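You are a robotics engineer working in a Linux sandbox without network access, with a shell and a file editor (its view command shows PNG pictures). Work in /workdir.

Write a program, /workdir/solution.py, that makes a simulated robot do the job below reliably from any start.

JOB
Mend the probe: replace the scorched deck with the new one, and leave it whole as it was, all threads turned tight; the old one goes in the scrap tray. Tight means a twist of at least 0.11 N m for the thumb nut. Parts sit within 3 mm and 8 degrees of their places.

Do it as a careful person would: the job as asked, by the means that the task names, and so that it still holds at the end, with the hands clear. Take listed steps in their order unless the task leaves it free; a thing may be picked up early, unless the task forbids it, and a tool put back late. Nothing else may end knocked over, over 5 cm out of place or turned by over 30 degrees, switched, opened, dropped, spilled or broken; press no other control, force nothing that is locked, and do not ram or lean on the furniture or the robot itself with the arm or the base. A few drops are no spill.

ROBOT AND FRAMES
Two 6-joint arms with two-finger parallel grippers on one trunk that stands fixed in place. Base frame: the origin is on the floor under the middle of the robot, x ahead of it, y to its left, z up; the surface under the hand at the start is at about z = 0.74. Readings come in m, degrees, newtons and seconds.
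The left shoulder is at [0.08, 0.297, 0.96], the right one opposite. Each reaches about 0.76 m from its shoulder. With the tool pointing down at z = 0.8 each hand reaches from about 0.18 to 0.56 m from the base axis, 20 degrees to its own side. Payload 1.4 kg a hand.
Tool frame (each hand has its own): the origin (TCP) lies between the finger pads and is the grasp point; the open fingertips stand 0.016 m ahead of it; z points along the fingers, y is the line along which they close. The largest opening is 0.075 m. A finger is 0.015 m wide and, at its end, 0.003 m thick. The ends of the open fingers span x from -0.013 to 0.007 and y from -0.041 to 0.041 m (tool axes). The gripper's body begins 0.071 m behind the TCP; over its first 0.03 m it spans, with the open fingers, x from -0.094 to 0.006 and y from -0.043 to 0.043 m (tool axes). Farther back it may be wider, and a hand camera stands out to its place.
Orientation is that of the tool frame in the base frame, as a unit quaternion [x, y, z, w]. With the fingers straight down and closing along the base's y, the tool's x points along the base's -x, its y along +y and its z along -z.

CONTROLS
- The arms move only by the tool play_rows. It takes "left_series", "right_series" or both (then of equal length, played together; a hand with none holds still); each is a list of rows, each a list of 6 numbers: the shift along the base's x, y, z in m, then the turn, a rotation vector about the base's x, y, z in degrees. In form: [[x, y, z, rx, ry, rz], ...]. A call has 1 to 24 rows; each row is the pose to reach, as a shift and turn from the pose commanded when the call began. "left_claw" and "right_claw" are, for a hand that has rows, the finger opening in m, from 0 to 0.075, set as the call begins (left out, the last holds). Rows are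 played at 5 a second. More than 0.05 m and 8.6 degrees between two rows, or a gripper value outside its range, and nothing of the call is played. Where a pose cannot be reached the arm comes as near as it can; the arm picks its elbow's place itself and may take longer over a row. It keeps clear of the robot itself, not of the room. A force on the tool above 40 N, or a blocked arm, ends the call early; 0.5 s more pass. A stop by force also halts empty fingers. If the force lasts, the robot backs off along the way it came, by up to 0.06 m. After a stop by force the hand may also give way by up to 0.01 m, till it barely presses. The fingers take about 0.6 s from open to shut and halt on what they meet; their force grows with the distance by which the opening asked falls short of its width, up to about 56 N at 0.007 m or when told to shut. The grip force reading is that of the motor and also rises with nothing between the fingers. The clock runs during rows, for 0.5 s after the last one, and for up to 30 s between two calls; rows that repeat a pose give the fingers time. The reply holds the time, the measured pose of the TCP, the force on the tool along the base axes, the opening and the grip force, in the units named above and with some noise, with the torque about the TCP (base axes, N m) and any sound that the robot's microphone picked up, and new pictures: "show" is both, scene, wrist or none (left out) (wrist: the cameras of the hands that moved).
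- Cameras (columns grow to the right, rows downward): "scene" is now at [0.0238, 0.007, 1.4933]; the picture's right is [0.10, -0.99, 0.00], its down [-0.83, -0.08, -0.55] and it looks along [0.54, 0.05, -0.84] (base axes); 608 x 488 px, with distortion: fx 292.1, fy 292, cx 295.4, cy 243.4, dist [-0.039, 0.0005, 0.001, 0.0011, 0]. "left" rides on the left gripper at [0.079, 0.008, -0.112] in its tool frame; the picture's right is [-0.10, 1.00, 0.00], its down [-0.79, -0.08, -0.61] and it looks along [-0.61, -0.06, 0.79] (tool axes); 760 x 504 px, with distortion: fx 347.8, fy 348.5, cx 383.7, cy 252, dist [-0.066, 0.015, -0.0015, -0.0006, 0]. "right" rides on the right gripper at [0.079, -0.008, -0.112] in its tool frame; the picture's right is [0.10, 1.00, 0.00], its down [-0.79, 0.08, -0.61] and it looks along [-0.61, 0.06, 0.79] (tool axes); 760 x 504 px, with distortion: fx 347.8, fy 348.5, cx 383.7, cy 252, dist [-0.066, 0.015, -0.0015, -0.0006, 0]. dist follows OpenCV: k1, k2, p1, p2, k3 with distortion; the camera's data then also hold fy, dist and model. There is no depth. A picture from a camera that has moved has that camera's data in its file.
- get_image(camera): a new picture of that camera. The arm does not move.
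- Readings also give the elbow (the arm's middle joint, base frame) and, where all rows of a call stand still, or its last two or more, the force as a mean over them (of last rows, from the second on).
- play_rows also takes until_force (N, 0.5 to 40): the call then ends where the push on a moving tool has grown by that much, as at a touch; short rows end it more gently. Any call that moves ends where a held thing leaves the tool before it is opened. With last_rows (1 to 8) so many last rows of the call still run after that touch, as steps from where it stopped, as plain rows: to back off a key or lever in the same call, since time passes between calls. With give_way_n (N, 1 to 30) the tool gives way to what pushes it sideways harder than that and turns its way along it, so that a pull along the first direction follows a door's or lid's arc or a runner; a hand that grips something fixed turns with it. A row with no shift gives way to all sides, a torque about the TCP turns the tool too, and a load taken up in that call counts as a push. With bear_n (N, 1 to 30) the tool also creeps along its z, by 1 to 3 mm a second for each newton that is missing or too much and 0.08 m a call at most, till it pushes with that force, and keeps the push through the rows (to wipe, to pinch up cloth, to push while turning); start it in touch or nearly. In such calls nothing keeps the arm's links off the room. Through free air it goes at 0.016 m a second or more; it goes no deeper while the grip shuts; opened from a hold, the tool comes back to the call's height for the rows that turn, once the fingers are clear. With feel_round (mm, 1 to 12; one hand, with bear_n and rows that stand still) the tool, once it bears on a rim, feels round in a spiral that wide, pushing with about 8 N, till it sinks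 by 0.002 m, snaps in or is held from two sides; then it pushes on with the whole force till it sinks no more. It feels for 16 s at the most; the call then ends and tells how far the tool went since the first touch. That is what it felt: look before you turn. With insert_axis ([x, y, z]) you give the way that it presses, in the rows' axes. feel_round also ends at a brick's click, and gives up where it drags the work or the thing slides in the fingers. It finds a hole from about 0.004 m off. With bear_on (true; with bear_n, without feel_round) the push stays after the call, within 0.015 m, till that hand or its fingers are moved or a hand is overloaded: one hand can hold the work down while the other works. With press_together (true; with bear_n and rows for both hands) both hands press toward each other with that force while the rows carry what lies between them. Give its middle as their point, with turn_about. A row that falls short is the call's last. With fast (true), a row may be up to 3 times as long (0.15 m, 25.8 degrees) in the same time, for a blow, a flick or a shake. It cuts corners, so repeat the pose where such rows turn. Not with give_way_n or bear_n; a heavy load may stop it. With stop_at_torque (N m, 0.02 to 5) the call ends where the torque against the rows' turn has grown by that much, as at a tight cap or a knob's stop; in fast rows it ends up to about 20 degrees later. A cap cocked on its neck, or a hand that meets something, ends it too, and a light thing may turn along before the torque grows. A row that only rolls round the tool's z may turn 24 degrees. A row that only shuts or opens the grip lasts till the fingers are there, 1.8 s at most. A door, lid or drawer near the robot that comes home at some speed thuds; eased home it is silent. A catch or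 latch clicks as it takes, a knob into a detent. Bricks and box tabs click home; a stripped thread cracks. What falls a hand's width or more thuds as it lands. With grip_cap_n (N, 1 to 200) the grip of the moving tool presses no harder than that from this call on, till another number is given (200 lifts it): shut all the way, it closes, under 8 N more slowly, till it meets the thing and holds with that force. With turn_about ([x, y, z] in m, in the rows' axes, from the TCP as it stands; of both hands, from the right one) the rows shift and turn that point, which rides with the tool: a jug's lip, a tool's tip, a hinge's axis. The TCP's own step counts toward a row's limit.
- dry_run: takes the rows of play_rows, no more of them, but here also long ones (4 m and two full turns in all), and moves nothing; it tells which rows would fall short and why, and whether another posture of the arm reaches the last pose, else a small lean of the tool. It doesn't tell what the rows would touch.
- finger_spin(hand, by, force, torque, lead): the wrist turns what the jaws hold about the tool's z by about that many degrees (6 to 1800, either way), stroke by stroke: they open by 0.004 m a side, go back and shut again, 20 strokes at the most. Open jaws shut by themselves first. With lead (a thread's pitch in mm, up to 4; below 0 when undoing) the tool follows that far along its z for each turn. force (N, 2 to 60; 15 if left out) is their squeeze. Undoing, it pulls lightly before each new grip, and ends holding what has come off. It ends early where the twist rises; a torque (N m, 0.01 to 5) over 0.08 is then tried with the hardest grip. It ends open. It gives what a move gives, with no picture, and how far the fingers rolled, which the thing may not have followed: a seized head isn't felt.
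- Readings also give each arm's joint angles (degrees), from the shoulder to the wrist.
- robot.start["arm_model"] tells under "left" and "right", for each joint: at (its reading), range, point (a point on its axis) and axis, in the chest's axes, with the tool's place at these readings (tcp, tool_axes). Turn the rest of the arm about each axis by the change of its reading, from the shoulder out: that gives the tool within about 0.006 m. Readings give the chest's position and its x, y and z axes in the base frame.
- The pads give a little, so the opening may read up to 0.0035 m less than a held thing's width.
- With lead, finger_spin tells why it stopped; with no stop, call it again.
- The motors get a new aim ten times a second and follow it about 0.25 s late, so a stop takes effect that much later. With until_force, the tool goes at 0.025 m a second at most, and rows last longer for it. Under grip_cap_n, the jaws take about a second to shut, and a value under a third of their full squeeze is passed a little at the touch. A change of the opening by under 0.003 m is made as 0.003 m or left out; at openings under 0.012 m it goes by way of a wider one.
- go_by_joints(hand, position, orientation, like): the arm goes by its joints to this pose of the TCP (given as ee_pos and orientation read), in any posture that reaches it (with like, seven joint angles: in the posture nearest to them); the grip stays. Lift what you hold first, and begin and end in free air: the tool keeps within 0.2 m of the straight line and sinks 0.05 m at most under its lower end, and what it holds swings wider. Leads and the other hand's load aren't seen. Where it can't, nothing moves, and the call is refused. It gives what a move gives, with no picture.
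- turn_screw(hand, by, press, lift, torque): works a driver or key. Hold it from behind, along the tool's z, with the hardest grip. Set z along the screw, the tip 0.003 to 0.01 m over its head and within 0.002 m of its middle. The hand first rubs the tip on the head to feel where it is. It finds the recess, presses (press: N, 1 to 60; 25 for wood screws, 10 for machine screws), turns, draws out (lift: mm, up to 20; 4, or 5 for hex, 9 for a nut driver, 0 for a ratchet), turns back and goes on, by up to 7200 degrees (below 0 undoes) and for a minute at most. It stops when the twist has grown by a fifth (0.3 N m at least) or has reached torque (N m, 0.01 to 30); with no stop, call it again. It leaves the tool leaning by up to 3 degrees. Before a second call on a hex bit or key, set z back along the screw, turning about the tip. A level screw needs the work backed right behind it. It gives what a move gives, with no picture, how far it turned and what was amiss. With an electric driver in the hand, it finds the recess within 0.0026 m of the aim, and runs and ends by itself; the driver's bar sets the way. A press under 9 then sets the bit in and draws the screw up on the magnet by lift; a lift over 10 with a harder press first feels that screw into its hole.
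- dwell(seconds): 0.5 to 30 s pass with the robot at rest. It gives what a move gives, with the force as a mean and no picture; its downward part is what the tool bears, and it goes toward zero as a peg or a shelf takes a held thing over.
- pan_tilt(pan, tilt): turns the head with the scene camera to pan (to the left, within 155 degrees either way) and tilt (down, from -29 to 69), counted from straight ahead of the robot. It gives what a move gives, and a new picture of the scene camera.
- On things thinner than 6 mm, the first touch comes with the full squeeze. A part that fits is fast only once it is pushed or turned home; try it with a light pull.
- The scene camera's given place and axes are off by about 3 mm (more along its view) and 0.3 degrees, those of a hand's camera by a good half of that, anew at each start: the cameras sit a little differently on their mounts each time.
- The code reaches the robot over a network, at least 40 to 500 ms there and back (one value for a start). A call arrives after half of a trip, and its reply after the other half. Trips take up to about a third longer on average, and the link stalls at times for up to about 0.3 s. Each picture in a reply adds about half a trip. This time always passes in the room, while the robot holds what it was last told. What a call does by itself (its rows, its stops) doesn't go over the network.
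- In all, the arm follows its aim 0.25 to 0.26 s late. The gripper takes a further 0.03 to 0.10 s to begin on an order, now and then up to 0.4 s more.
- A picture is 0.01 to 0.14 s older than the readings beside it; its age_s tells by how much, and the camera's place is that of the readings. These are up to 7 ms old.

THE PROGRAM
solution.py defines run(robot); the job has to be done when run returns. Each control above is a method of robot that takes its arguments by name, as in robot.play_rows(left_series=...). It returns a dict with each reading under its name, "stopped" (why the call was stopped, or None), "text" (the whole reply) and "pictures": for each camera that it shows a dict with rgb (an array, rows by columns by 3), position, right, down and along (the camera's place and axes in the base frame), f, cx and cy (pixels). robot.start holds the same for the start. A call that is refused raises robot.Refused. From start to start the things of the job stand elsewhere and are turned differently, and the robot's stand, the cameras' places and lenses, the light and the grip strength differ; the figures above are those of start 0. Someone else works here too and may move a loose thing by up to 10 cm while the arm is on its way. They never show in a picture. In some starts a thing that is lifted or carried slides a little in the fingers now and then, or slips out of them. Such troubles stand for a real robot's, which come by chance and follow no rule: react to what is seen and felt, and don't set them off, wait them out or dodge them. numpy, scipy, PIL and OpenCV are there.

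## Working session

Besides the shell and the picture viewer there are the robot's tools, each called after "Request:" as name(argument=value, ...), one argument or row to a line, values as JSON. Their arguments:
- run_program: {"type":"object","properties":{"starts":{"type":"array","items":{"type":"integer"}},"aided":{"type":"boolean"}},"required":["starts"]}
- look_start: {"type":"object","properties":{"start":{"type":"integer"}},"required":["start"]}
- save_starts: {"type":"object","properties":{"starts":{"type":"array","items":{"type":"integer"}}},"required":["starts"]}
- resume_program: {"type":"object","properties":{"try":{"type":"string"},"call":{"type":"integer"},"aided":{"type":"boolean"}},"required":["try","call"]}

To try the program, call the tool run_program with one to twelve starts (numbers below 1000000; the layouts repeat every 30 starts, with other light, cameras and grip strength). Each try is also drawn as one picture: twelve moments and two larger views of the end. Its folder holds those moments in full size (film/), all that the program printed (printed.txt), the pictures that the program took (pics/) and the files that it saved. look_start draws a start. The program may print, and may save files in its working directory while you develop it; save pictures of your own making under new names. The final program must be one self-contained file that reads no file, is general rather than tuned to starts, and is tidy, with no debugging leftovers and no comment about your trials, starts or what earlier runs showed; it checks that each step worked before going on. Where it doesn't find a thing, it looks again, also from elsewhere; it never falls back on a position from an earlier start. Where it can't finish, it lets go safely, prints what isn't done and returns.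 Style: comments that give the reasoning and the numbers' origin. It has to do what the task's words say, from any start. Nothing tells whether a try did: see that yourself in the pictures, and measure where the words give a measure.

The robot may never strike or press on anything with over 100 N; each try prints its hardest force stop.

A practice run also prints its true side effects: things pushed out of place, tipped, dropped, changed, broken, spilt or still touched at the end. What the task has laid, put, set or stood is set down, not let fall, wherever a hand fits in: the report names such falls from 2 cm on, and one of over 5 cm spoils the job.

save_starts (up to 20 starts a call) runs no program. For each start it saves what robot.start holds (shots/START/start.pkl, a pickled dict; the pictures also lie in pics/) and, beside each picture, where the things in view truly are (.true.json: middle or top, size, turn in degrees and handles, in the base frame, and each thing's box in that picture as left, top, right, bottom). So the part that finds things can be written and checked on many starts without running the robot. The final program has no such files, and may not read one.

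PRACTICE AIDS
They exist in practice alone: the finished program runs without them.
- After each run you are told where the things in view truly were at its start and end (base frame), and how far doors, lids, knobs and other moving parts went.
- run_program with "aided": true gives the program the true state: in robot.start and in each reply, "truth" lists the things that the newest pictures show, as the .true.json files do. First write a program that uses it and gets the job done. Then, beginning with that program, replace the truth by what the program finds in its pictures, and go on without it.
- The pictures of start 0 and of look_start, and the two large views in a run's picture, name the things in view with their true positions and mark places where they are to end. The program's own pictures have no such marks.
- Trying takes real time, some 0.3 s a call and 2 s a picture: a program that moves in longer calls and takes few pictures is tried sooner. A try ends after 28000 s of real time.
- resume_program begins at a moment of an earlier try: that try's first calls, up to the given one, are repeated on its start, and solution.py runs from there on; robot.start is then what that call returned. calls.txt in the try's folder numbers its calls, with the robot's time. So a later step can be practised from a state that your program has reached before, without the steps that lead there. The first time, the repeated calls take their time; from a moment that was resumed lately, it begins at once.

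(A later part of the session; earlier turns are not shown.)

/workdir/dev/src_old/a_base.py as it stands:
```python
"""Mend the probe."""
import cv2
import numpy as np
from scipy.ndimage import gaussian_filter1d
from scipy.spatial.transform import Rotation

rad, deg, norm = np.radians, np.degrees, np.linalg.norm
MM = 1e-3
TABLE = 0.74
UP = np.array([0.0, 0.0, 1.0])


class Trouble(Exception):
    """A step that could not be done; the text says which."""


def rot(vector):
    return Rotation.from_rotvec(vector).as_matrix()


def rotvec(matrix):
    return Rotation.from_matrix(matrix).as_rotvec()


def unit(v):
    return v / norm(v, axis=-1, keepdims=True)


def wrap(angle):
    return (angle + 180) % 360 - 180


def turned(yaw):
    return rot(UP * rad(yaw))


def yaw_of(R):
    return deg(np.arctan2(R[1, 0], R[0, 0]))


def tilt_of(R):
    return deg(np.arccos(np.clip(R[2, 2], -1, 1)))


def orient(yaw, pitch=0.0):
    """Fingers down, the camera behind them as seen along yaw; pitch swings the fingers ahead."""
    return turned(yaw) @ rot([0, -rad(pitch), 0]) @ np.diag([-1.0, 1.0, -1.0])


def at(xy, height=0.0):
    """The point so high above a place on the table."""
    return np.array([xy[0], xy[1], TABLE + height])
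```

View /workdir/pics/m.png

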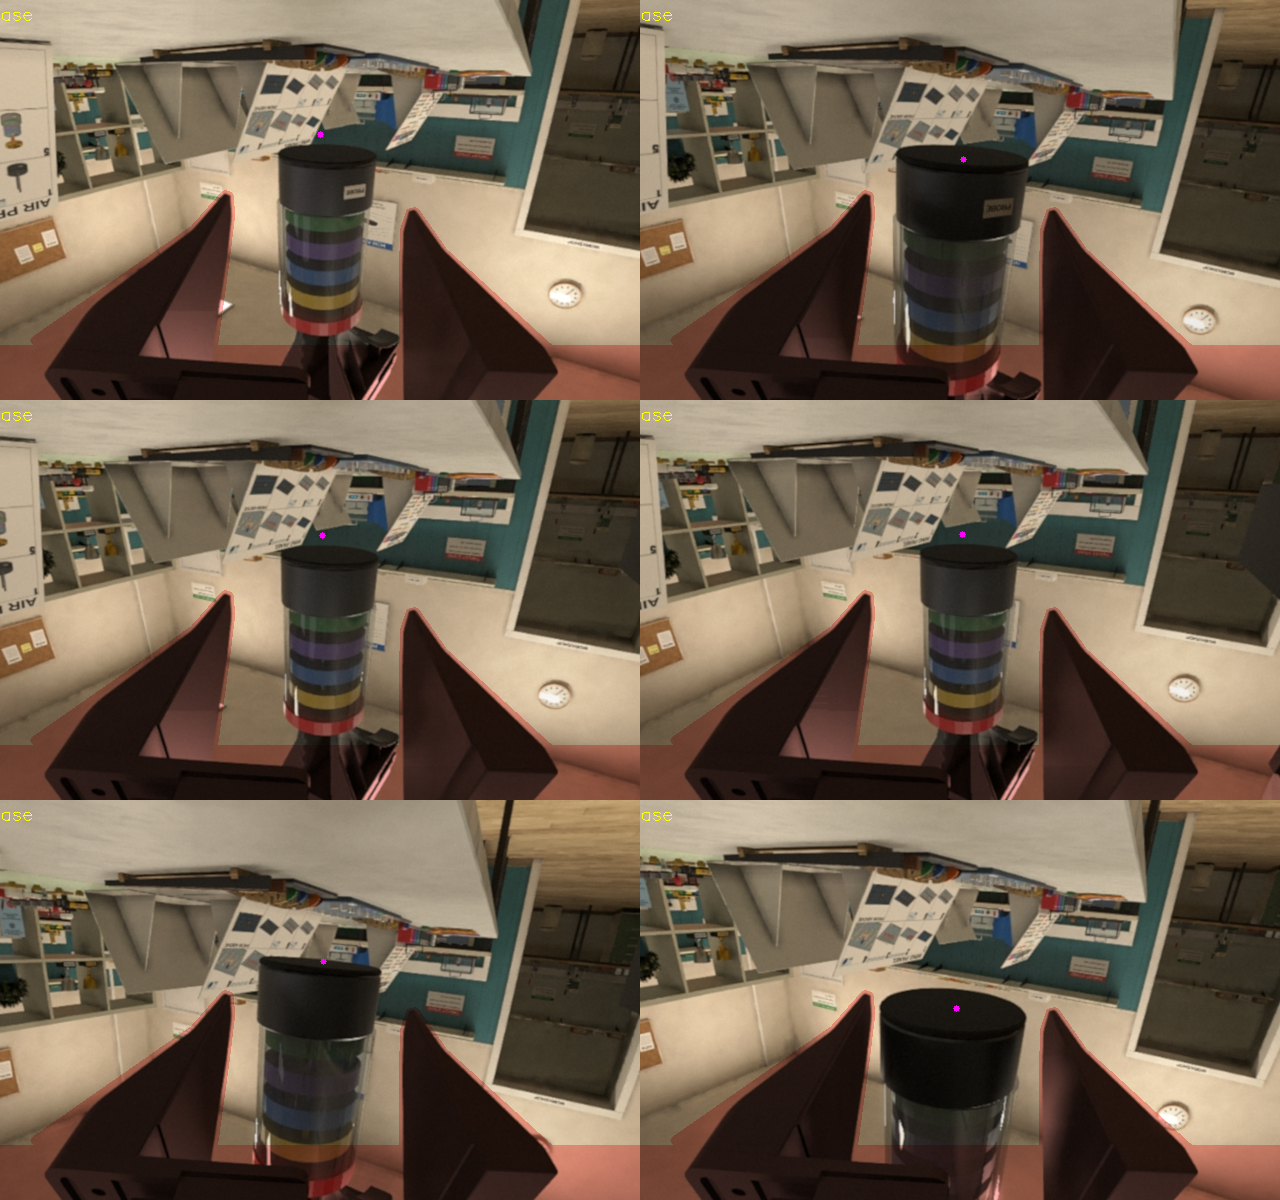

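```bash
cd /workdir; cat build.sh; wc -l src/*.py; cat src/a_base.py src/b_vision.py
```

```text
#!/bin/sh
cat /workdir/src/*.py > /workdir/dev/main.py
   88 src/a_base.py
  260 src/b_vision.py
  165 src/c_parts.py
  306 src/d_arm.py
   35 src/e_plan.py
  235 src/f_job.py
  446 src/g_job.py
 1535 total
"""Mend the probe."""
from contextlib import suppress

import cv2
import numpy as np
from scipy.ndimage import gaussian_filter1d
from scipy.spatial.transform import Rotation

rad, deg, norm = np.radians, np.degrees, np.linalg.norm
MM = 1e-3
TABLE = 0.74
UP = np.array([0.0, 0.0, 1.0])
AHEAD = np.array([0.48, 0.0])  # the middle of what both hands reach


class Trouble(Exception):
    """A step that could not be done; the text says which."""


class Lost(Trouble):
    def __init__(self, thing):
        super().__init__(f"the {thing.name} is not where it was")
        self.thing = thing


def rot(vector):
    return Rotation.from_rotvec(vector).as_matrix()


def rotvec(matrix):
    return Rotation.from_matrix(matrix).as_rotvec()


def unit(v):
    return v / norm(v, axis=-1, keepdims=True)


def wrap(angle):
    return (angle + 180) % 360 - 180


def turned(yaw):
    return rot(UP * rad(yaw))


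def yaw_of(R):
    return deg(np.arctan2(R[1, 0], R[0, 0]))


def heading_of(R):
    """The yaw of a hand, by the line along which its fingers close."""
    return deg(np.arctan2(-R[0, 1], R[1, 1]))


def tilt_of(R):
    return deg(np.arccos(np.clip(R[2, 2], -1, 1)))


def orient(yaw, pitch=0.0):
    """Fingers down, the camera behind them as seen along yaw; pitch swings the fingers ahead."""
    return turned(yaw) @ rot([0, -rad(pitch), 0]) @ np.diag([-1.0, 1.0, -1.0])


def at(xy, height=0.0):
    """The point so high above a place on the table."""
    return np.array([xy[0], xy[1], TABLE + height])


def apart(a, b):
    return norm(a[..., :2] - b[..., :2], axis=-1)


def lattice(*axes):
    return np.stack(np.meshgrid(*axes), -1).reshape(-1, len(axes)).astype(float)


def cheapest(options, surcharge):
    """The best of (cost, *choice), or None. The surcharge is slow to work out, so it is asked only
    of choices that can still win; it is infinite for those that are ruled out."""
    best, least = None, np.inf
    for cost, *choice in sorted(options, key=lambda option: option[0]):
        if cost >= least - 0.1:
            break
        total = cost + surcharge(*choice)
        if total < least:
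            best, least = (total, *choice), total
    return best


# ---------------------------------------------------------------------------------------------
# Pictures and the fitting of outlines
# ---------------------------------------------------------------------------------------------

# Directions in RGB: how the inside of an outline differs from what lies outside it.
ANY = np.zeros(3)
DARK, LIGHT = -unit(np.ones(3)), unit(np.ones(3))
RED, GREEN = unit(np.array([2.0, -1, -1])), unit(np.array([-0.55, 0.80, -0.25]))
BLUE, PURPLE = unit(np.array([-0.65, -0.10, 0.75])), unit(np.array([-0.14, -0.63, 0.77]))
YELLOW = unit(np.array([0.54, 0.26, -0.80]))


class View:
    """A picture with its lens and its place (t, R) in the base frame."""

    def __init__(self, picture):
        self.img = picture["rgb"].astype(np.float32)
        self.K = np.array([[picture["f"], 0, picture["cx"]],
                           [0, picture.get("fy", picture["f"]), picture["cy"]], [0, 0, 1.0]])
        self.dist = np.array(picture.get("dist", np.zeros(5)), float)
        u, _, vt = np.linalg.svd(np.c_[picture["right"], picture["down"], picture["along"]])
        self.R, self.t = u @ vt, np.array(picture["position"], float)
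        self.blocked = np.zeros(self.img.shape[:2], np.float32)

    def px(self, points):
        """Pixels of base-frame points; what lies behind or far beside the lens lands off the picture."""
        c = (points - self.t) @ self.R
        x, y = (np.clip(c[..., k] / np.maximum(c[..., 2], 1e-4), -1.6, 1.6) for k in (0, 1))
        k1, k2, p1, p2, k3 = self.dist
        r = x * x + y * y
        g = 1 + r * (k1 + r * (k2 + r * k3))
        u = x * g + 2 * p1 * x * y + p2 * (r + 2 * x * x)
        v = y * g + p1 * (r + 2 * y * y) + 2 * p2 * x * y
        return np.stack([u * self.K[0, 0] + self.K[0, 2], v * self.K[1, 1] + self.K[1, 2]], -1)

    def sample(self, uv, image=None):
        image = self.img if image is None else image
        m = np.asarray(uv, np.float32).reshape(-1, uv.shape[-2], 2)
        out = cv2.remap(image, m[..., 0], m[..., 1], cv2.INTER_LINEAR, borderMode=cv2.BORDER_REPLICATE)
        return out.reshape(uv.shape[:-1] + image.shape[2:])

    def sees(self, uv):
        size = np.array(self.img.shape[1::-1])
        return (uv > 3).all(-1) & (uv < size - 4).all(-1) & (self.sample(uv, self.blocked) < 0.01)

    def block(self, points, margin=3):
        """Leave out of all fits what the hull of these points covers."""
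        hull = cv2.convexHull(np.round(self.px(points)).astype(np.int32))
        cv2.fillPoly(self.blocked, [hull], 1)
        cv2.polylines(self.blocked, [hull], True, 1, 2 * margin)

    def from_above(self, xy, reach, height, cell):
        """The picture redrawn on a level plane: its points, their colours, and which are in sight."""
        steps = np.arange(-reach, reach + cell / 2, cell)
        points = at(xy, height) + np.stack(np.broadcast_arrays(steps[:, None], steps, 0.0), -1)
        uv = self.px(points)
        return points, self.sample(uv), self.sees(uv)

    def likeness(self, colours, hue):
        """0..1 for how clearly colours have this hue. Most of a picture is grey: that sets the white."""
        c = colours / unit(np.median(self.img[::4, ::4].reshape(-1, 3), axis=0))
        c = (c - c.mean(-1, keepdims=True)) / (c.mean(-1, keepdims=True) + 10)
        along = c @ hue
        return np.clip((along - 1.8 * norm(c - along[..., None] * hue, axis=-1) - 0.05) / 0.15, 0, 1)


class Shape:
    """Edges of a thing, and upright cylinders that hide edges, in its own frame; given in mm."""

    def __init__(self):
        self.solids, self.rings, self.flanks, self.lines = [], [], [], []

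    def solid(self, r, z0, z1, x=0, y=0):
        self.solids.append(np.array([x, y, r, z0, z1]) * MM)
        return self

    def ring(self, r, z, inside=ANY, x=0, y=0):
        self.rings.append((*np.array([x, y, r, z]) * MM, inside))
        return self

    def flank(self, r, z0, z1, inside=ANY, x=0, y=0):
        self.flanks.append((*np.array([x, y, r, z0, z1]) * MM, inside))
        return self

    def line(self, a, b, inside=ANY):
        self.lines.append((np.array(a) * MM, np.array(b) * MM, inside))
        return self

    def box(self, x0, x1, y0, y1, z, inside=ANY):
        corners = [(x0, y0, z), (x1, y0, z), (x1, y1, z), (x0, y1, z)]
        for k in range(4):
            self.line(corners[k - 1], corners[k], inside)
        return self

    def outline(self, eye, gap):
        """Points on the edges that an eye sees, about gap apart, their tangents and inside colours."""
        pieces = []
        for x, y, r, z, inside in self.rings:
            a = np.linspace(0, 2 * np.pi, max(12, int(2 * np.pi * r / gap)), endpoint=False)
            pieces.append((np.c_[x + r * np.cos(a), y + r * np.sin(a), 0 * a + z],
                           np.c_[-np.sin(a), np.cos(a), 0 * a] * np.sign(eye[2] - z), inside))
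        lines = list(self.lines)
        for x, y, r, z0, z1, inside in self.flanks:
            dx, dy = eye[:2] - [x, y]
            if np.hypot(dx, dy) > 1.2 * r:
                for side in (1, -1):
                    a = np.arctan2(dy, dx) + side * np.arccos(r / np.hypot(dx, dy))
                    ends = [np.array([x + r * np.cos(a), y + r * np.sin(a), z]) for z in (z0, z1)]
                    lines.append((*ends[::side], inside))
        for a, b, inside in lines:
            n = max(2, int(norm(np.cross(b - a, unit(eye - a))) / gap))
            pieces.append((a + (np.arange(n)[:, None] + 0.5) / n * (b - a), np.tile(unit(b - a), (n, 1)), inside))
        points, tangents = (np.vstack([piece[k] for piece in pieces]) for k in (0, 1))
        inside = np.vstack([np.tile(piece[2], (len(piece[0]), 1)) for piece in pieces])
        ray, seen = eye - points, np.ones(len(points), bool)
        for x, y, r, z0, z1 in self.solids:  # shrunk by 0.2 mm, so that none hides its own edges
            o = points[:, :2] - [x, y]
            a, b = (ray[:, :2] ** 2).sum(1) + 1e-12, (o * ray[:, :2]).sum(1)
            root = np.sqrt(np.maximum(b * b - a * ((o * o).sum(1) - (r - 2e-4) ** 2), 0))
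            levels = np.sort((np.array([[z0 + 2e-4], [z1 - 2e-4]]) - points[:, 2]) / ray[:, 2], axis=0)
            enter = np.maximum(np.maximum((-b - root) / a, levels[0]), 0)
            seen &= enter >= np.minimum((-b + root) / a, levels[1])
        return points[seen], tangents[seen], inside[seen]


class Edges:
    """Edge strength along the normals of a drawn outline, and how the outline moves with its pose."""

    def __init__(self, view, shape, p, R, span):
        points, tangents, inside = shape.outline((view.t - p) @ R, 2.5 * norm(view.t - p) / view.K[0, 0])
        arms = points @ R.T
        uv = view.px(p + arms)
        keep = view.sees(uv)
        self.count, self.share = int(keep.sum()), keep.mean()
        if self.count < 12:
            return
        arms, uv, inside = arms[keep], uv[keep], inside[keep]
        along = unit(view.px(p + arms + 1e-4 * tangents[keep] @ R.T) - uv)
        normal = np.c_[-along[:, 1], along[:, 0]]
        shift = np.stack([((view.px(p + arms + 1e-5 * e) - uv) * normal).sum(1) / 1e-5 for e in np.eye(3)], 1)
        self.J = np.c_[shift, np.cross(arms, shift)]
        self.uv, self.normal = uv, normal
        steps = np.arange(-span - 2, span + 2.01, 0.5)
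        profile = sum(view.sample(uv[:, None] + normal[:, None] * steps[:, None] + along[:, None] * k)
                      for k in (-1, 0, 1)) / 3
        slope = 2 * gaussian_filter1d(profile, 1.6, axis=1, order=1)[:, 4:-4]
        signed = np.maximum(-(slope * inside[:, None]).sum(2), 0)
        self.steps = steps[4:-4]
        self.strength = e = np.where(inside.any(1)[:, None], signed, norm(slope, axis=2))
        self.crest = np.pad((e[:, 1:-1] >= e[:, :-2]) & (e[:, 1:-1] > e[:, 2:]), ((0, 0), (1, 1)))

    def refine(self, x, prior, weight, widths):
        """Robust least squares to the nearest crests; widths (px) narrow from round to round."""
        e, rows = self.strength, np.arange(self.count)
        for width in widths:
            near = np.exp(-0.5 * ((self.steps - (self.J @ x)[:, None]) / (1.2 * width)) ** 2)
            k = np.clip((np.sqrt(e) * near * self.crest).argmax(1), 1, len(self.steps) - 2)
            a, b, c = e[rows, k - 1], e[rows, k], e[rows, k + 1]
            offset = self.steps[k] + 0.5 * np.clip(0.5 * (a - c) / np.minimum(a - 2 * b + c, -1e-6), -1, 1)
            b = b * self.crest[rows, k]
            w = b * b / (b * b + 16) / (1 + ((offset - self.J @ x) / width) ** 2) ** 2
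            self.information = self.J.T @ (self.J * w[:, None])
            x = np.linalg.solve(self.information + weight, self.J.T @ (w * offset) + weight @ prior)
        # Grain gives slopes of up to about 2.5 grey levels a pixel.
        self.met = (np.abs(offset - self.J @ x) < 0.8) & (b > 2.5)
        return x

    def consensus(self, prior, weight):
        """The pose that most edges agree on, from many random sets of six crests."""
        e = self.strength
        chance = (e * e / (e * e + 36) * self.crest).ravel() ** 2 + 1e-9
        drawn = np.random.default_rng(0).choice(e.size, (1500, 6), p=chance / chance.sum())
        point, step = np.divmod(drawn, len(self.steps))
        Jt = self.J[point].transpose(0, 2, 1)
        poses = np.linalg.solve(Jt @ self.J[point] + weight,
                                Jt @ self.steps[step][..., None] + (weight @ prior)[:, None])[..., 0]

        def score(xs):
            k = np.round((xs @ self.J.T - self.steps[0]) * 2).astype(int)
            hit = e[np.arange(self.count), np.clip(k, 0, len(self.steps) - 1)] * (k >= 0) * (k < len(self.steps))
            return (hit * hit / (hit * hit + 25)).sum(1) - ((xs - prior) @ weight * (xs - prior)).sum(1)

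        best = np.vstack([poses[np.argsort(-score(poses))[:12]], np.zeros(6)])
        best = np.array([self.refine(x, prior, weight, (2, 1.2, 0.8)) for x in best])
        return best[score(best).argmax()]


class Fit:
    """The pose of a shape in a view. doubt: of the first guess, sideways and in height (mm), in tilt
    and in yaw (degrees). good: the share of the outline in sight that meets an edge."""

    def __init__(self, view, shape, p, R, doubt, spans=(10, 4)):
        side, height, tilt, yaw = doubt
        weight = np.diag(np.r_[np.array([side, side, height]) * MM, rad([tilt, tilt, yaw])] ** -2.0)
        self.p, self.R, self.good = p, R, 0.0
        for span in (*spans, 0, 0):
            self.edges = edges = Edges(view, shape, self.p, self.R, max(span, 3))
            if edges.count < 12 or edges.share < 0.2:
                return
            prior = np.r_[p - self.p, rotvec(R @ self.R.T)]
            x = edges.consensus(prior, weight) if span else edges.refine(np.zeros(6), prior, weight, (1, 0.7, 0.5))
            self.p, self.R = self.p + x[:3], rot(x[3:]) @ self.R
        self.good = edges.met.mean()


def find_discs(view, xy, reach, radius, height, hue):
    """Places within reach of xy where a level disc of this radius and hue may be, the best first."""
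    cell = max(0.001, 0.7 * norm(view.t - at(xy, height)) / view.K[0, 0])
    points, colours, seen = view.from_above(xy, reach + 1.5 * radius, height, cell)
    n = int(1.4 * radius / cell)
    dx, dy = np.mgrid[-n:n + 1, -n:n + 1] * cell
    r = np.hypot(dx, dy)

    def mean(image, kernel, factor=1.0):
        kernel = (kernel * factor / kernel.sum()).astype(np.float32)
        return cv2.filter2D((image * seen).astype(np.float32), -1, kernel, borderType=cv2.BORDER_CONSTANT)

    # Doubled angles make an edge count whichever of its sides is the brighter.
    gx, gy = np.gradient(cv2.GaussianBlur(colours, (0, 0), 1.0), axis=(0, 1))
    energy = (gx * gx + gy * gy).sum(2) + 6
    rim, angle = np.exp(-0.5 * ((r - radius) / cell) ** 2), 2 * np.arctan2(dy, dx)
    score = (mean((gx * gx - gy * gy).sum(2) / energy, rim, np.cos(angle))
             + mean(2 * (gx * gy).sum(2) / energy, rim, np.sin(angle)))
    if hue is not None:
        like = view.likeness(colours, hue)
        inside = mean(like, r < radius)
        score = (score + inside - mean(like, (r > 1.2 * radius) & (r < 1.4 * radius))) * (inside > 0.2)
    score = score * (apart(points, xy) < reach)
    peak = (score == cv2.dilate(score, np.ones((n, n), np.uint8))) & (score > 0.15)
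    return [at(p) for p in points[peak][np.argsort(-score[peak])]]


class Table:
    """Where the scene camera sees bare table: smooth, and of the tint that most of it has."""
    CELL = 0.005

    def __init__(self, view):
        self.points, colours, seen = view.from_above(AHEAD, 0.7, 0.0, self.CELL)
        colours = cv2.GaussianBlur(colours, (0, 0), 0.8)
        grey = colours.mean(-1) + 1
        tint = colours / grey[..., None]
        middle = (np.abs(self.points[..., :2] - AHEAD) < [0.13, 0.3]).all(-1)
        # Shadows dim the table by up to 40 %, but softly: under 4 % from cell to cell.
        bare = (seen & (norm(tint - np.median(tint[middle], axis=0), axis=-1) < 0.09)
                & (grey > 0.5 * np.median(grey[middle])) & (norm(np.gradient(np.log(grey)), axis=0) < 0.045))
        labels = cv2.connectedComponents(bare.astype(np.uint8), connectivity=4)[1]
        bare = (labels == np.bincount(labels[middle & bare], minlength=1).argmax()).astype(np.uint8)
        self.map = self.CELL * (cv2.distanceTransform(bare, cv2.DIST_L2, 5)
                                - cv2.distanceTransform(1 - bare, cv2.DIST_L2, 5))

    def room(self, p):
        """How far the table is bare around a place; below zero, how far it is to bare table."""
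        cells = np.round((p[..., :2] - self.points[0, 0, :2]) / self.CELL).astype(int).clip(0, len(self.map) - 1)
        return self.map[cells[..., 0], cells[..., 1]]

    def spots(self, radius):
        points = self.points[::3, ::3].reshape(-1, 3)
        return points[self.room(points) > radius]
```

```bash
cd /workdir; cat src/c_parts.py src/e_plan.py
```

```text
# ---------------------------------------------------------------------------------------------
# The things of the job. Sizes are measured on close pictures of them; a thing's origin is the
# middle of its underside, and a deck's x points at its key hole.
# ---------------------------------------------------------------------------------------------

BASE_TOP, KEY_TOP, ROD_TOP = 0.030, 0.094, 0.124  # above the table
KEY_ARM, HOLE = 17, 2.8  # mm: from the rod to the key rod; the radius of the holes for the rod


class Part:
    """In mm: radius and face of its disc, its whole height, its underside's height in the probe, and
    the height over its underside at which the fingertips hold it. squeeze in N; pitch of the hand
    that takes it off the probe or puts it on."""

    def __init__(self, name, hue, radius, face, top, seat, grip, squeeze, pitch=0):
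        self.name, self.hue, self.squeeze, self.pitch = name, hue, squeeze, pitch
        self.radius, self.face, self.top, self.seat, self.grip = np.array([radius, face, top, seat, grip]) * MM
        self.width, self.keyed = 2 * self.radius, name.endswith("deck")
        self.p, self.R = None, np.eye(3)
        self.home = None  # the yaw at which it sat in the probe

    @property
    def opening(self):
        return min(self.width + 0.02, 0.075)

    def draw(self, shape, z=0.0, marks=True):
        """Add the part's edges to a shape, its underside z mm up."""
        r, face = self.radius / MM, z + self.face / MM
        if self.name == "shell":
            return shape.ring(r, face).ring(26, face).ring(r, z).flank(r, z, face)
        shape.solid(r, z, face).ring(r, face).ring(r, z).flank(r, z, face)
        if self.keyed:
            shape.solid(6, face, z + 18).ring(6, z + 18)
            if marks:
                shape.ring(2.1, face, DARK, x=KEY_ARM).box(-4.2, 7.8, 9.4, 18.4, face + 1.4)
        elif marks:  # the nut is as grey as the table, so its dark hole counts five times
            for _ in range(5 if self.name == "nut" else 1):
                shape.ring(HOLE, face, DARK)
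        return shape

    def shape(self, marks=True):
        return self.draw(Shape(), marks=marks or not self.keyed)

    def candidates(self, view, xy, reach, floor=0.0):
        radius = HOLE * MM if self.name == "nut" else self.radius
        return [(p + floor * UP, np.eye(3)) for p in find_discs(view, xy, reach, radius, floor + self.face, self.hue)]

    def hull(self):
        a = np.linspace(0, 2 * np.pi, 24)
        rims = [np.c_[self.radius * np.cos(a), self.radius * np.sin(a), 0 * a + z] for z in (0, self.face)]
        return self.p + np.vstack(rims) @ self.R.T

    def gap(self, points):
        """How far these points are from the part."""
        return np.hypot(np.maximum(apart(points, self.p) - self.radius, 0),
                        np.maximum(points[..., 2] - self.p[2] - self.top, 0))


class Probe(Part):
    """The base with the parts that are on it. It is carried by the nut."""

    def __init__(self, decks, shell, lid, nut):
        super().__init__("probe", RED, 29, 112, 131, 0, 117, 200)
        self.stack, self.shell, self.lid, self.width = [*decks, shell, lid, nut], shell, lid, nut.width

    def shape(self, marks=True):
        shape = Shape().solid(29, 0, 30).ring(29, 0, DARK).flank(29, 0, 30, DARK)
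        if self.lid in self.stack:
            return self.lid.draw(shape.solid(29, 30, 102), 102, marks=False)
        if self.shell in self.stack:
            return shape.solid(29, 30, 84).ring(25, 94).ring(6, 102).flank(2.5, 102, 120)
        for deck in self.stack:
            deck.draw(shape, deck.seat / MM, marks=False)
        return shape.ring(29, 30).flank(2.5, 30 + 18 * len(self.stack), 120)

    def candidates(self, view, xy, reach, floor=0.0):
        discs = [(part.radius, part.seat + part.face, part.hue) for part in self.stack if part.hue is not None]
        radius, face, hue = discs[-1] if discs else (self.radius, BASE_TOP, None)
        return [(p, np.eye(3)) for p in find_discs(view, xy, reach, radius, face, hue)]


class Tray:
    name, hue, keyed, radius, top, floor = "scrap tray", RED, False, 0.05, 0.025, 0.004
    HALF = np.array([0.065, 0.05])  # outside; the walls are 4 mm thick

    def __init__(self):
        self.p, self.R = None, np.eye(3)

    def shape(self, marks=True):
        return Shape().box(-65, 65, -50, 50, 25, RED).box(-61, 61, -46, 46, 25).box(-65, 65, -50, 50, 0, RED)

    def candidates(self, view, xy, reach, floor=0.0):
        """The pose at which its rectangle covers the most red, with the least red around it."""
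        cell = 0.004
        points, colours, seen = view.from_above(xy, reach + 0.1, 0.015, cell)
        red = ((view.likeness(colours, RED) - 0.5) * seen).astype(np.float32)
        offsets = np.moveaxis(np.mgrid[-26:27, -26:27], 0, -1) * cell
        best = []
        for yaw in range(0, 180, 6):
            beyond = (np.abs(offsets @ turned(yaw)[:2, :2]) - self.HALF).max(-1)
            inside, frame = beyond < 0, (beyond > 0.004) & (beyond < 0.02)
            kernel = (inside / inside.sum() - 0.5 * frame / frame.sum()).astype(np.float32)
            score = cv2.filter2D(red, -1, kernel, borderType=cv2.BORDER_CONSTANT) * (apart(points, xy) < reach)
            best.append((score.max(), at(points.reshape(-1, 3)[score.argmax()]), turned(yaw)))
        score, p, R = max(best, key=lambda found: found[0])
        return [(p, R)] if score > 0.2 else []

    def hull(self):
        return self.p + lattice([-1, 1], [-1, 1], [0, 1]) * np.r_[self.HALF, self.top] @ self.R.T

    def contains(self, part):
        return (np.abs((part.p - self.p) @ self.R)[:2] < self.HALF - part.radius + 0.005).all()

    def gap(self, points):
        """How far these points are from the walls."""
        local = (points - self.p) @ self.R
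        beyond = np.abs(local[..., :2]) - self.HALF
        aside = norm(np.maximum(beyond, 0), axis=-1) + np.maximum(-beyond.max(-1) - 0.004, 0)
        return np.hypot(aside, np.maximum(local[..., 2] - self.top, 0))


def find_thing(view, thing, reach, floor, doubt):
    """The best fit near where the thing was. A camera that looks nearly level judges distance poorly
    at first, so unless the fit is good it is tried again more widely."""
    shape, (height, tilt) = thing.shape(marks=False), doubt
    starts = [(at(thing.p, floor), thing.R), *thing.candidates(view, thing.p, reach, floor)[:2 + 2 * (reach > 0.05)]]
    fits = []
    for side, spans in ((1 + height, (10, 4)), (8, (24, 8))):
        fits += [Fit(view, shape, p, R, (side, height, tilt, 5), spans) for p, R in starts]
        best = max(fits, key=lambda fit: fit.good * fit.edges.share ** 0.5)
        if best.good > 0.8:
            break
    return best


def key_yaw(view, p, R, hue):
    """By how much a deck's key hole is turned from R's x. Seen from the hub, the black chip lies to the
    left of that hole, the bright can to its right and the lettering opposite."""
    yaws = rad(np.arange(0, 360, 2.0))[:, None]

    def patch(xs, ys, z):
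        x, y = (g.ravel() * MM for g in np.meshgrid(xs, ys))
        local = np.stack(np.broadcast_arrays(x * np.cos(yaws) - y * np.sin(yaws),
                                             x * np.sin(yaws) + y * np.cos(yaws), z * MM), -1)
        return view.sample(view.px(p + local @ R.T))

    around = patch([13.5, 20.5], [-1, 0, 1], 10)
    plain = np.median(around.reshape(-1, 3), axis=0)

    def coloured(colours):
        return np.clip((colours / colours.mean(-1, keepdims=True).clip(5) - 1) @ hue
                       / ((plain / plain.mean() - 1) @ hue), 0, 1).mean(1)

    def bright(colours):
        return colours.mean((1, 2))

    along = np.linspace(-3.5, 6.5, 6)
    chip, can = patch(along, [11, 14, 17], 11), patch(along, [-11, -14, -17], 12.5)
    beside = patch([-7, 10], [-17, -14, -11, 11, 14, 17], 10)
    hole = patch([16, 17, 18], [-1, 0, 1], 10)
    score = (2 * coloured(beside) - coloured(chip) - coloured(can) + coloured(around)
             - np.clip(bright(hole) / bright(around), 0.4, 1.1))
    return float(deg(yaws[score.argmax(), 0]))



# ---------------------------------------------------------------------------------------------
# Choosing grips and places. Costs are in rough units of "one drawback": 90 degrees of swing of
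# the hand from straight out, 20 degrees of pitch, or 0.2 m more to travel.
# ---------------------------------------------------------------------------------------------

SWINGS = (0, 20, -20, 45, -45, 70, -70, 95, -95)
PITCHES = (0, 15, 27, 37, 44, 49)  # beyond 50 degrees the camera would meet the table


def anyhow(arm, pitch, twist):
    """The goal of a part for which any grip will do."""
    return 0.0


def grip_point(part, p, R):
    """Where the TCP must be for the pads to meet the part, standing at p, just above the fingertips."""
    pad = MM * np.array([-4 * R[2, 0], 0, 11.5])
    lowest = (FINGER[2:5] * [1, 0, 1] @ R[2]).min()
    return np.r_[p[:2] - (R @ pad)[:2], p[2] + part.grip - lowest]


def hindrance(arm, part, p, swing, pitch, others, opening=None):
    """The cost of having the hand on a part at p, for a stretched arm and for things that stand close;
    infinite if the arm can't get there or would come within 8 mm of something on its way down."""
    R = orient(arm.bearing(p) + swing, pitch)
    tcp = grip_point(part, p, R)
    if arm.reach(tcp + 0.006 * unit(np.r_[tcp[:2] - arm.shoulder, 0]), R) is None:  # 6 mm to spare
        return np.inf
    way = np.array(arm.above(tcp, R, TABLE + 0.17))
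    points = way[:, None] + hand_points(R, opening or part.opening)
    least = min([thing.gap(points).min() for thing in others if thing is not part], default=1)
    stretch = max(40 - deg(arm.plane_angles(tcp, R)[2]), 0) / 25
    return np.inf if least < 0.008 else max(0.025 - least, 0) / 0.006 + stretch
```

```bash
cd /workdir; cat src/d_arm.py
```

```text
# ---------------------------------------------------------------------------------------------
# An arm: joint-space aims that allow for friction, and a model of where the tool truly is
# ---------------------------------------------------------------------------------------------

JOINTS = [0, 1, 3, 4, 5, 6]  # of the seven angles read, the third never moves
# Measured in free air: by how much each joint stops short of its aim, and N m per radian of lag.
LAG = rad([0.2, 0.75, 0.5, 0.55, 0.45, 0.4])
STIFFNESS = np.array([80.0, 80, 80, 10, 10, 10])
# A finger's outline as the hand's camera sees it: tool x, outward from the pad, tool z.
FINGER = MM * np.array([(6.7, 22.2, -47.9), (6.6, 7.2, -11.8), (6.5, 2.4, 15.5), (5.8, 0, 15.6),
                        (-4.4, 0, 15.6), (-16.6, 0, 2.1), (-34.5, 1, -17.8)])
# Points on the hand, to keep it off things: its body and wrist, its camera, and one finger.
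BODY = MM * np.vstack([lattice([-94, -61, -27, 6], [-45, -15, 15, 45], [-71, -105, -140, -180]),
                       lattice([64, 94], [-23, 0, 23], [-97, -127]), [(40, 0, -105)]])
FINGER_SKIN = np.vstack([FINGER, MM * np.array([(-4.4, 3, 15.6), (-16.6, 4, 2.1), (6.6, 5, 2), (6.6, 15, -30),
                                                (-15, 9, -15), (-52, 4, -39), (-20, 15, -40), (7, 30, -62)])])


def hand_points(R, opening):
    finger = FINGER_SKIN + [0, opening / 2, 0]
    return np.vstack([BODY, finger, finger * [1, -1, 1]]) @ R.T


class Arm:
    def __init__(self, robot, side):
        self.robot, self.side = robot, side
        model, chest = robot.start["arm_model"][side], np.array(robot.start["chest position"])
        self.q0, limits = rad(np.array(model["at"])[JOINTS]), rad(np.array(model["range"])[JOINTS])
        self.middle, self.half = limits.mean(1), np.ptp(limits, axis=1) / 2
        self.points, self.axes = np.array(model["point"])[JOINTS] + chest, unit(np.array(model["axis"])[JOINTS])
        self.p0 = np.array(model["tcp"]) + chest
        self.R0 = Rotation.from_matrix(np.array(model["tool_axes"]).T).as_matrix()
        self.shoulder, self.outward = self.points[0, :2], np.sign(self.points[0, 1])
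        wrist = self.points[5] + self.axes[5] * ((self.points[4] - self.points[5]) @ self.axes[5])
        self.wrist = self.R0.T @ (wrist - self.p0)  # where the last two axes meet
        self.links = np.r_[apart(self.points[1], self.shoulder), norm(np.diff([*self.points[1:4], wrist], axis=0), axis=1)]
        angles = self.plane_angles(self.p0, self.R0)
        self.signs = np.sign(self.plane_angles(*self.forward(self.q0 + 0.01)[:2]) - angles)
        self.zeros = self.q0 - self.signs * angles
        # What the readings miss: six joint offsets and the sag of three joints; then the place of the
        # thing being watched. A Kalman filter learns them from things that stand upright on the table.
        self.x = np.zeros(11)
        self.P = np.diag(np.r_[rad([1.5, 1, 1, 1.5, 1.5, 2, 0.3, 0.3, 0.7]), 0, 0] ** 2)
        self.watched = self.held = self.in_hand = None
        self.read(robot.start)
        self.aim, self.aim_known = self.q.copy(), False
        view = View(robot.start["pictures"][side])
        self.eye_R, self.eye_t = self.R.T @ view.R, self.R.T @ (view.t - self.p)
        self.find_own_camera(view)

    def forward(self, q):
        """Tool position, orientation and Jacobian."""
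        R, t, axes, points = np.eye(3), np.zeros(3), [], []
        for axis, point, turn in zip(self.axes, self.points, rot(self.axes * (q - self.q0)[:, None])):
            axes.append(R @ axis)
            points.append(R @ point + t)
            t, R = t + R @ (point - turn @ point), R @ turn
        p = R @ self.p0 + t
        return p, R @ self.R0, np.vstack([np.cross(axes, p - np.array(points)).T, np.transpose(axes)])

    def error_terms(self, q):
        """How the nine unknowns bend the joints; sag grows with the lever that gravity has."""
        terms = np.eye(6, 9)
        terms[1:4, 6:] = np.diag(self.forward(q)[2][2, 1:4] / 0.3)
        return terms

    def true_pose(self, q):
        return self.forward(q + self.error_terms(q) @ self.x[:9])

    def plane_angles(self, p, R):
        """The joints by plane geometry, but for their zeros and signs; the elbow's is 0 out of reach."""
        ahead, upper, fore, hand = self.links
        wrist = p + R @ self.wrist - np.r_[self.shoulder, self.points[1, 2]]
        bearing = np.arctan2(wrist[1], wrist[0])
        across = np.cos(bearing) * R[1] - np.sin(bearing) * R[0]
        slope = np.arctan2(np.cos(bearing) * R[0, 2] + np.sin(bearing) * R[1, 2], R[2, 2]) % (2 * np.pi)
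        x, z = np.hypot(*wrist[:2]) - ahead - hand * np.sin(slope), wrist[2] - hand * np.cos(slope)
        bend = np.arccos(min((x * x + z * z - upper ** 2 - fore ** 2) / (2 * upper * fore), 1))
        lean = np.arctan2(x, z) - np.arctan2(fore * np.sin(bend), upper + fore * np.cos(bend))
        return np.array([bearing, lean, bend, slope - lean - bend, np.arcsin(across[2]), np.arctan2(*across[:2])])

    def reach(self, p, R):
        """Rough joint angles for a pose, or None if it is out of reach. The elbow stays bent by 12
        degrees, and 2 degrees of each range are left for the lead of the aims."""
        angles = self.plane_angles(p, R)
        q = self.zeros + self.signs * angles
        return q if angles[2] > rad(12) and (np.abs(q - self.middle) < self.half - rad(2)).all() else None

    def solve(self, p, R):
        """The readings at which the tool truly has this pose."""
        q = self.reach(p, R)
        if q is None:
            raise Trouble(f"{np.round(p, 3)} is out of the {self.side} arm's reach")
        p1, R1, J = self.forward(q)
        q = q + np.linalg.solve(J, np.r_[p - p1, rotvec(R @ R1.T)])
        return q - self.error_terms(q) @ self.x[:9]

    def carried(self):
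        """The pose of the held part."""
        return self.p + self.R @ self.in_hand[0], self.R @ self.in_hand[1]

    def note_grip(self, p, R):
        self.in_hand = self.R.T @ (p - self.p), self.R.T @ R

    def holding(self, p, heading):
        """The tool's pose, at this heading, that holds its part upright at p."""
        R = turned(heading - heading_of(self.in_hand[1].T)) @ self.in_hand[1].T
        return p - R @ self.in_hand[0], R

    def held_as(self):
        """The pitch of the hand, and the part's yaw from its heading, when the held part is upright."""
        R = self.in_hand[1].T
        return deg(np.arctan2(-R[2, 0], -R[2, 2])), wrap(-heading_of(R))

    def bearing(self, xy):
        return deg(np.arctan2(*(xy[:2] - self.shoulder)[::-1]))

    def read(self, reply):
        """Joint angles come to 0.1 degree and the TCP to 0.1 mm; the two together give finer angles."""
        get = lambda name: np.array(reply[f"{self.side}_{name}"])
        q = rad(get("joint angles")[JOINTS])
        p, R, J = self.forward(q)
        turn = rotvec(Rotation.from_quat(get("orientation")).as_matrix() @ R.T)
        self.q = q + np.linalg.lstsq(np.vstack([J[:3] / 5e-5, J[3:] / 6e-4, np.eye(6) / 5e-4]),
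                                     np.r_[(get("ee_pos") - p) / 5e-5, turn / 6e-4, np.zeros(6)], rcond=None)[0]
        self.opening, self.force, self.torque = float(get("opening")), get("force"), get("ft_torque")
        self.p, self.R, self.J = self.true_pose(self.q)
        self.reply = reply

    def jump(self, q):
        """In free air only. go_by_joints takes an absolute pose, so after it the aim is known again."""
        p, R, _ = self.forward(q)
        self.read(self.robot.go_by_joints(hand=self.side, position=p.tolist(),
                                          orientation=Rotation.from_matrix(R).as_quat().tolist()))
        self.aim, self.aim_known = q, True

    def play(self, aims, opening=None, squeeze=None, fast=False, look=False):
        """Pass through these joint aims, a row or more for each. With look, return the camera's view."""
        limit = np.array([0.05, rad(8.6)]) * (2.9 if fast else 0.97)
        rows, last = [], self.aim
        for aim in list(aims) + [aims[-1]] * look:  # a still row lets the arm settle for the picture
            aim = self.middle + np.clip(aim - self.middle, rad(0.5) - self.half, self.half - rad(0.5))
            (p0, R0, _), (p1, R1, _) = self.forward(last), self.forward(aim)
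            n = int(max(np.array([norm(p1 - p0), norm(rotvec(R1 @ R0.T))]) / limit)) + 1
            rows += [last + (aim - last) * k / n for k in range(1, n + 1)]
            last = aim
        while rows:
            batch, rows = rows[:24], rows[24:]
            p0, R0, _ = self.forward(self.aim)
            series = [np.r_[p - p0, deg(rotvec(R @ R0.T))].tolist() for p, R, _ in map(self.forward, batch)]
            options = {f"{self.side}_claw": opening, "grip_cap_n": squeeze, "fast": fast or None,
                       "show": "wrist" if look and not rows else None}
            self.read(self.robot.play_rows(**{f"{self.side}_series": series},
                                           **{k: v for k, v in options.items() if v is not None}))
            self.aim = batch[-1]
            if self.reply["stopped"]:
                # The force reading is the motors' own, so it tells how far the aim now lies from the arm.
                self.aim = self.q - self.J.T @ np.r_[self.force, self.torque] / STIFFNESS
                self.aim_known = False
                raise Trouble(f"the {self.side} arm was stopped: {self.reply['stopped']}")
        return self.view(self.reply) if look else None

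    def lead(self, path, press=0.0):
        """Aims for a path of joint angles: ahead by the lag of each joint that moves, and by what
        the joints must yield for a push of so many newtons straight down."""
        n = len(path) - 1
        return [b + np.clip((b - a) * n / rad(0.3), -1, 1) * LAG - self.forward(b)[2][2] * press / STIFFNESS
                for a, b in zip(path, path[1:])]

    def path(self, poses):
        return [self.q, *(self.solve(p, R) for p, R in poses)]

    def go(self, p, R=None, step=0.02, **options):
        """Move the tool along a straight line, so far in each row."""
        turn = rotvec((self.R if R is None else R) @ self.R.T)
        n = int(max(norm(p - self.p) / step, norm(turn) / rad(7))) + 1
        poses = [(self.p + (p - self.p) * k / n, rot(turn * k / n) @ self.R) for k in range(1, n + 1)]
        return self.play(self.lead(self.path((self.toward(p, R), R) for p, R in poses)), **options)

    def settle(self, p, R, side=0.001, height=0.0015, tries=5):
        """The joints stick and slip, so that a move lands about 1 mm off at random and a move of that
        size does nothing. Come in anew, from above and aside, until one lands well."""
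        shift = np.zeros(3)
        for k in range(tries):
            miss = p - self.p
            if norm(miss[:2]) < side and abs(miss[2]) < height:
                return
            way = []
            if norm(miss) < 0.006:
                across = R[:, 1] * np.sign(miss @ R[:, 1]) * (abs(miss @ R[:, 1]) > 0.6 * side)
                way = [(p + 0.007 * UP - 0.003 * across, R)] * 2
                shift += 0.5 * miss * (k > 0)
            start = way[0][0] if way else self.p
            n = int(norm(p - start) / 0.008) + 2
            way += [(start + (p + shift - start) * i / n, R) for i in range(1, n + 1)]
            self.play(self.lead(self.path(way)))

    def toward(self, p, R):
        """p, drawn back toward the shoulder as far as reach demands."""
        inward = unit(np.r_[self.shoulder - p[:2], 0])
        points = (p + back * inward for back in np.arange(0, 0.2, 0.004))
        return next((point for point in points if self.reach(point, R) is not None), p)

    def above(self, p, R, height):
        """The way from p up to this height."""
        levels = np.linspace(p[2], max(p[2], height), max(int(np.ceil((height - p[2]) / 0.028)), 0) + 1)
        return [self.toward(np.r_[p[:2], z], R) for z in levels]

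    def column(self, p, R, height):
        return [self.solve(point, R) for point in self.above(p, R, height)]

    def rise(self, height):
        if self.p[2] < height - 0.005:
            self.play(self.lead(self.column(self.p + 0.004 * UP, self.R, height + 0.001)) or [self.aim])
        if not self.aim_known:
            self.jump(self.q)

    def travel(self, p, R, height, **options):
        """Up to this height, across by the joints (which meets no limit on the way), and down to p."""
        down = self.column(p, R, height)[::-1]
        self.rise(height)
        start, end = self.q, down[0]
        n = int(max(norm(self.true_pose(end)[0] - self.p) / 0.035, np.abs(end - start).max() / rad(7))) + 1
        across = [start + (end - start) * k / n for k in range(n + 1)]
        for k, q in enumerate(across):
            p1, R1, _ = self.true_pose(q)
            if 0 < k < n and p1[2] < height - 0.005:
                across[k] = self.column(p1, R1, height)[-1]
        return self.play(self.lead(across) + [end] * (len(down) > 1) + self.lead(down), **options)

    def roll(self, p, start, end, press=0.0, lift=0.0):
        """Aims that turn the upright hand about p from one heading to another, and the last angles.
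        The TCP lies 40 mm off the wrist's axis, so all joints take part."""
        n = int(np.ceil(abs(end - start) / 24))
        path = self.path([(p + lift * UP * min(1, (n - k) / 2), orient(start + (end - start) * k / n))
                          for k in range(n + 1)])[1:]
        return self.lead(path[:1] * 2, press) + self.lead(path, press), path[-1]

    def hold(self, rows=1, **options):
        return self.play([self.aim] * rows, **options)

    def relax(self, rows=1, **options):
        """Aim where the arm is, so that it pushes on nothing."""
        return self.play([self.q] * rows, **options)

    def view(self, reply):
        view = View(reply["pictures"][self.side])
        view.R, view.t = self.R @ self.eye_R, self.p + self.R @ self.eye_t
        for sign in (1, -1):
            finger = np.vstack([FINGER, MM * np.array([(7, 30, -62), (7, 2, -62), (-70, 2, -60)])])
            corners = self.p + ((finger + [0, self.opening / 2, 0]) * [1, sign, 1]) @ self.R.T
            view.block(corners[1:7])
            view.block(corners[[0, 1, 6, 7, 8, 9]])
        view.blocked[345:] = 1  # from this row on the gripper's body fills the picture
        return view

    def find_own_camera(self, view):
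        """The camera sits up to a few mm from where it is said to; the fingers' outline shows where."""
        shape = Shape()
        for sign in (1, -1):
            corners = (FINGER + [0, self.opening / 2, 0]) * [1, sign, 1] / MM
            for a, b in zip(corners, corners[1:]):
                shape.line(*(a, b)[::sign], DARK)
        fit = Fit(view, shape, self.p, self.R, (3, 3, 0.01, 0.01), (16, 5))
        if fit.good > 0.6:
            self.eye_t = self.eye_t - self.R.T @ (fit.p - self.p)

    def errors(self, p):
        """How the nine unknowns shift and tilt what the camera sees at p."""
        return np.vstack([self.J[:3] + np.cross(self.J[3:].T, p - self.p).T, self.J[3:5]])

    def doubt(self, p):
        """Of height (mm) and tilt (degrees) seen at p: twice what the filter doubts, and a little more."""
        H = self.errors(p) @ self.error_terms(self.q)
        spread = 2 * np.sqrt(np.diag(H @ self.P[:9, :9] @ H.T))
        return 2 + spread[2] / MM, 0.7 + deg(spread[3:].max())

    def learn(self, view, fit, thing, height=0.0):
        """The fit is of a thing that stands upright, so high over the table, and has not moved since
        it became the watched one. Correct the model by it, and the view and the fit to match."""
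        if thing is not self.watched:
            self.watched, self.x[9:] = thing, fit.p[:2]
            self.P[9:], self.P[:, 9:] = 0, 0
            self.P[9, 9] = self.P[10, 10] = 0.02 ** 2
        moves = self.errors(fit.p)
        H = np.c_[moves @ self.error_terms(self.q), -np.eye(5, 2)]
        miss = np.r_[at(self.x[9:], height) - fit.p, np.cross(fit.R[:, 2], UP)[:2]]
        # Noise: the fit's (neighbouring edge points err alike, hence the 9), backlash, and the model's.
        noise = (np.linalg.inv(fit.edges.information / 9 + np.diag([0.05 ** -2] * 3 + [0.3 ** -2] * 3))[:5, :5]
                 + moves @ np.diag(rad([0.1, 0.07, 0.05, 0.06, 0.1, 0.12]) ** 2) @ moves.T
                 + np.diag(np.r_[0.3 * MM, 0.3 * MM, 0.8 * MM, rad([0.1, 0.1])] ** 2))
        S = H @ self.P @ H.T + noise
        self.surprise = miss @ np.linalg.solve(S, miss)
        if self.surprise > 30:  # five standard deviations: the thing has moved or does not stand upright
            log("   SURPRISE %.0f" % self.surprise, miss * 1e3)
            self.watched = None
            return
        gain = self.P @ H.T @ np.linalg.inv(S)
        self.x, self.P = self.x + gain @ miss, self.P - gain @ S @ gain.T
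        p, R = self.p, self.R
        self.p, self.R, self.J = self.true_pose(self.q)
        for posed, place in ((view, "t"), (fit, "p")):
            setattr(posed, place, self.p + self.R @ R.T @ (getattr(posed, place) - p))
            posed.R = self.R @ R.T @ posed.R
```

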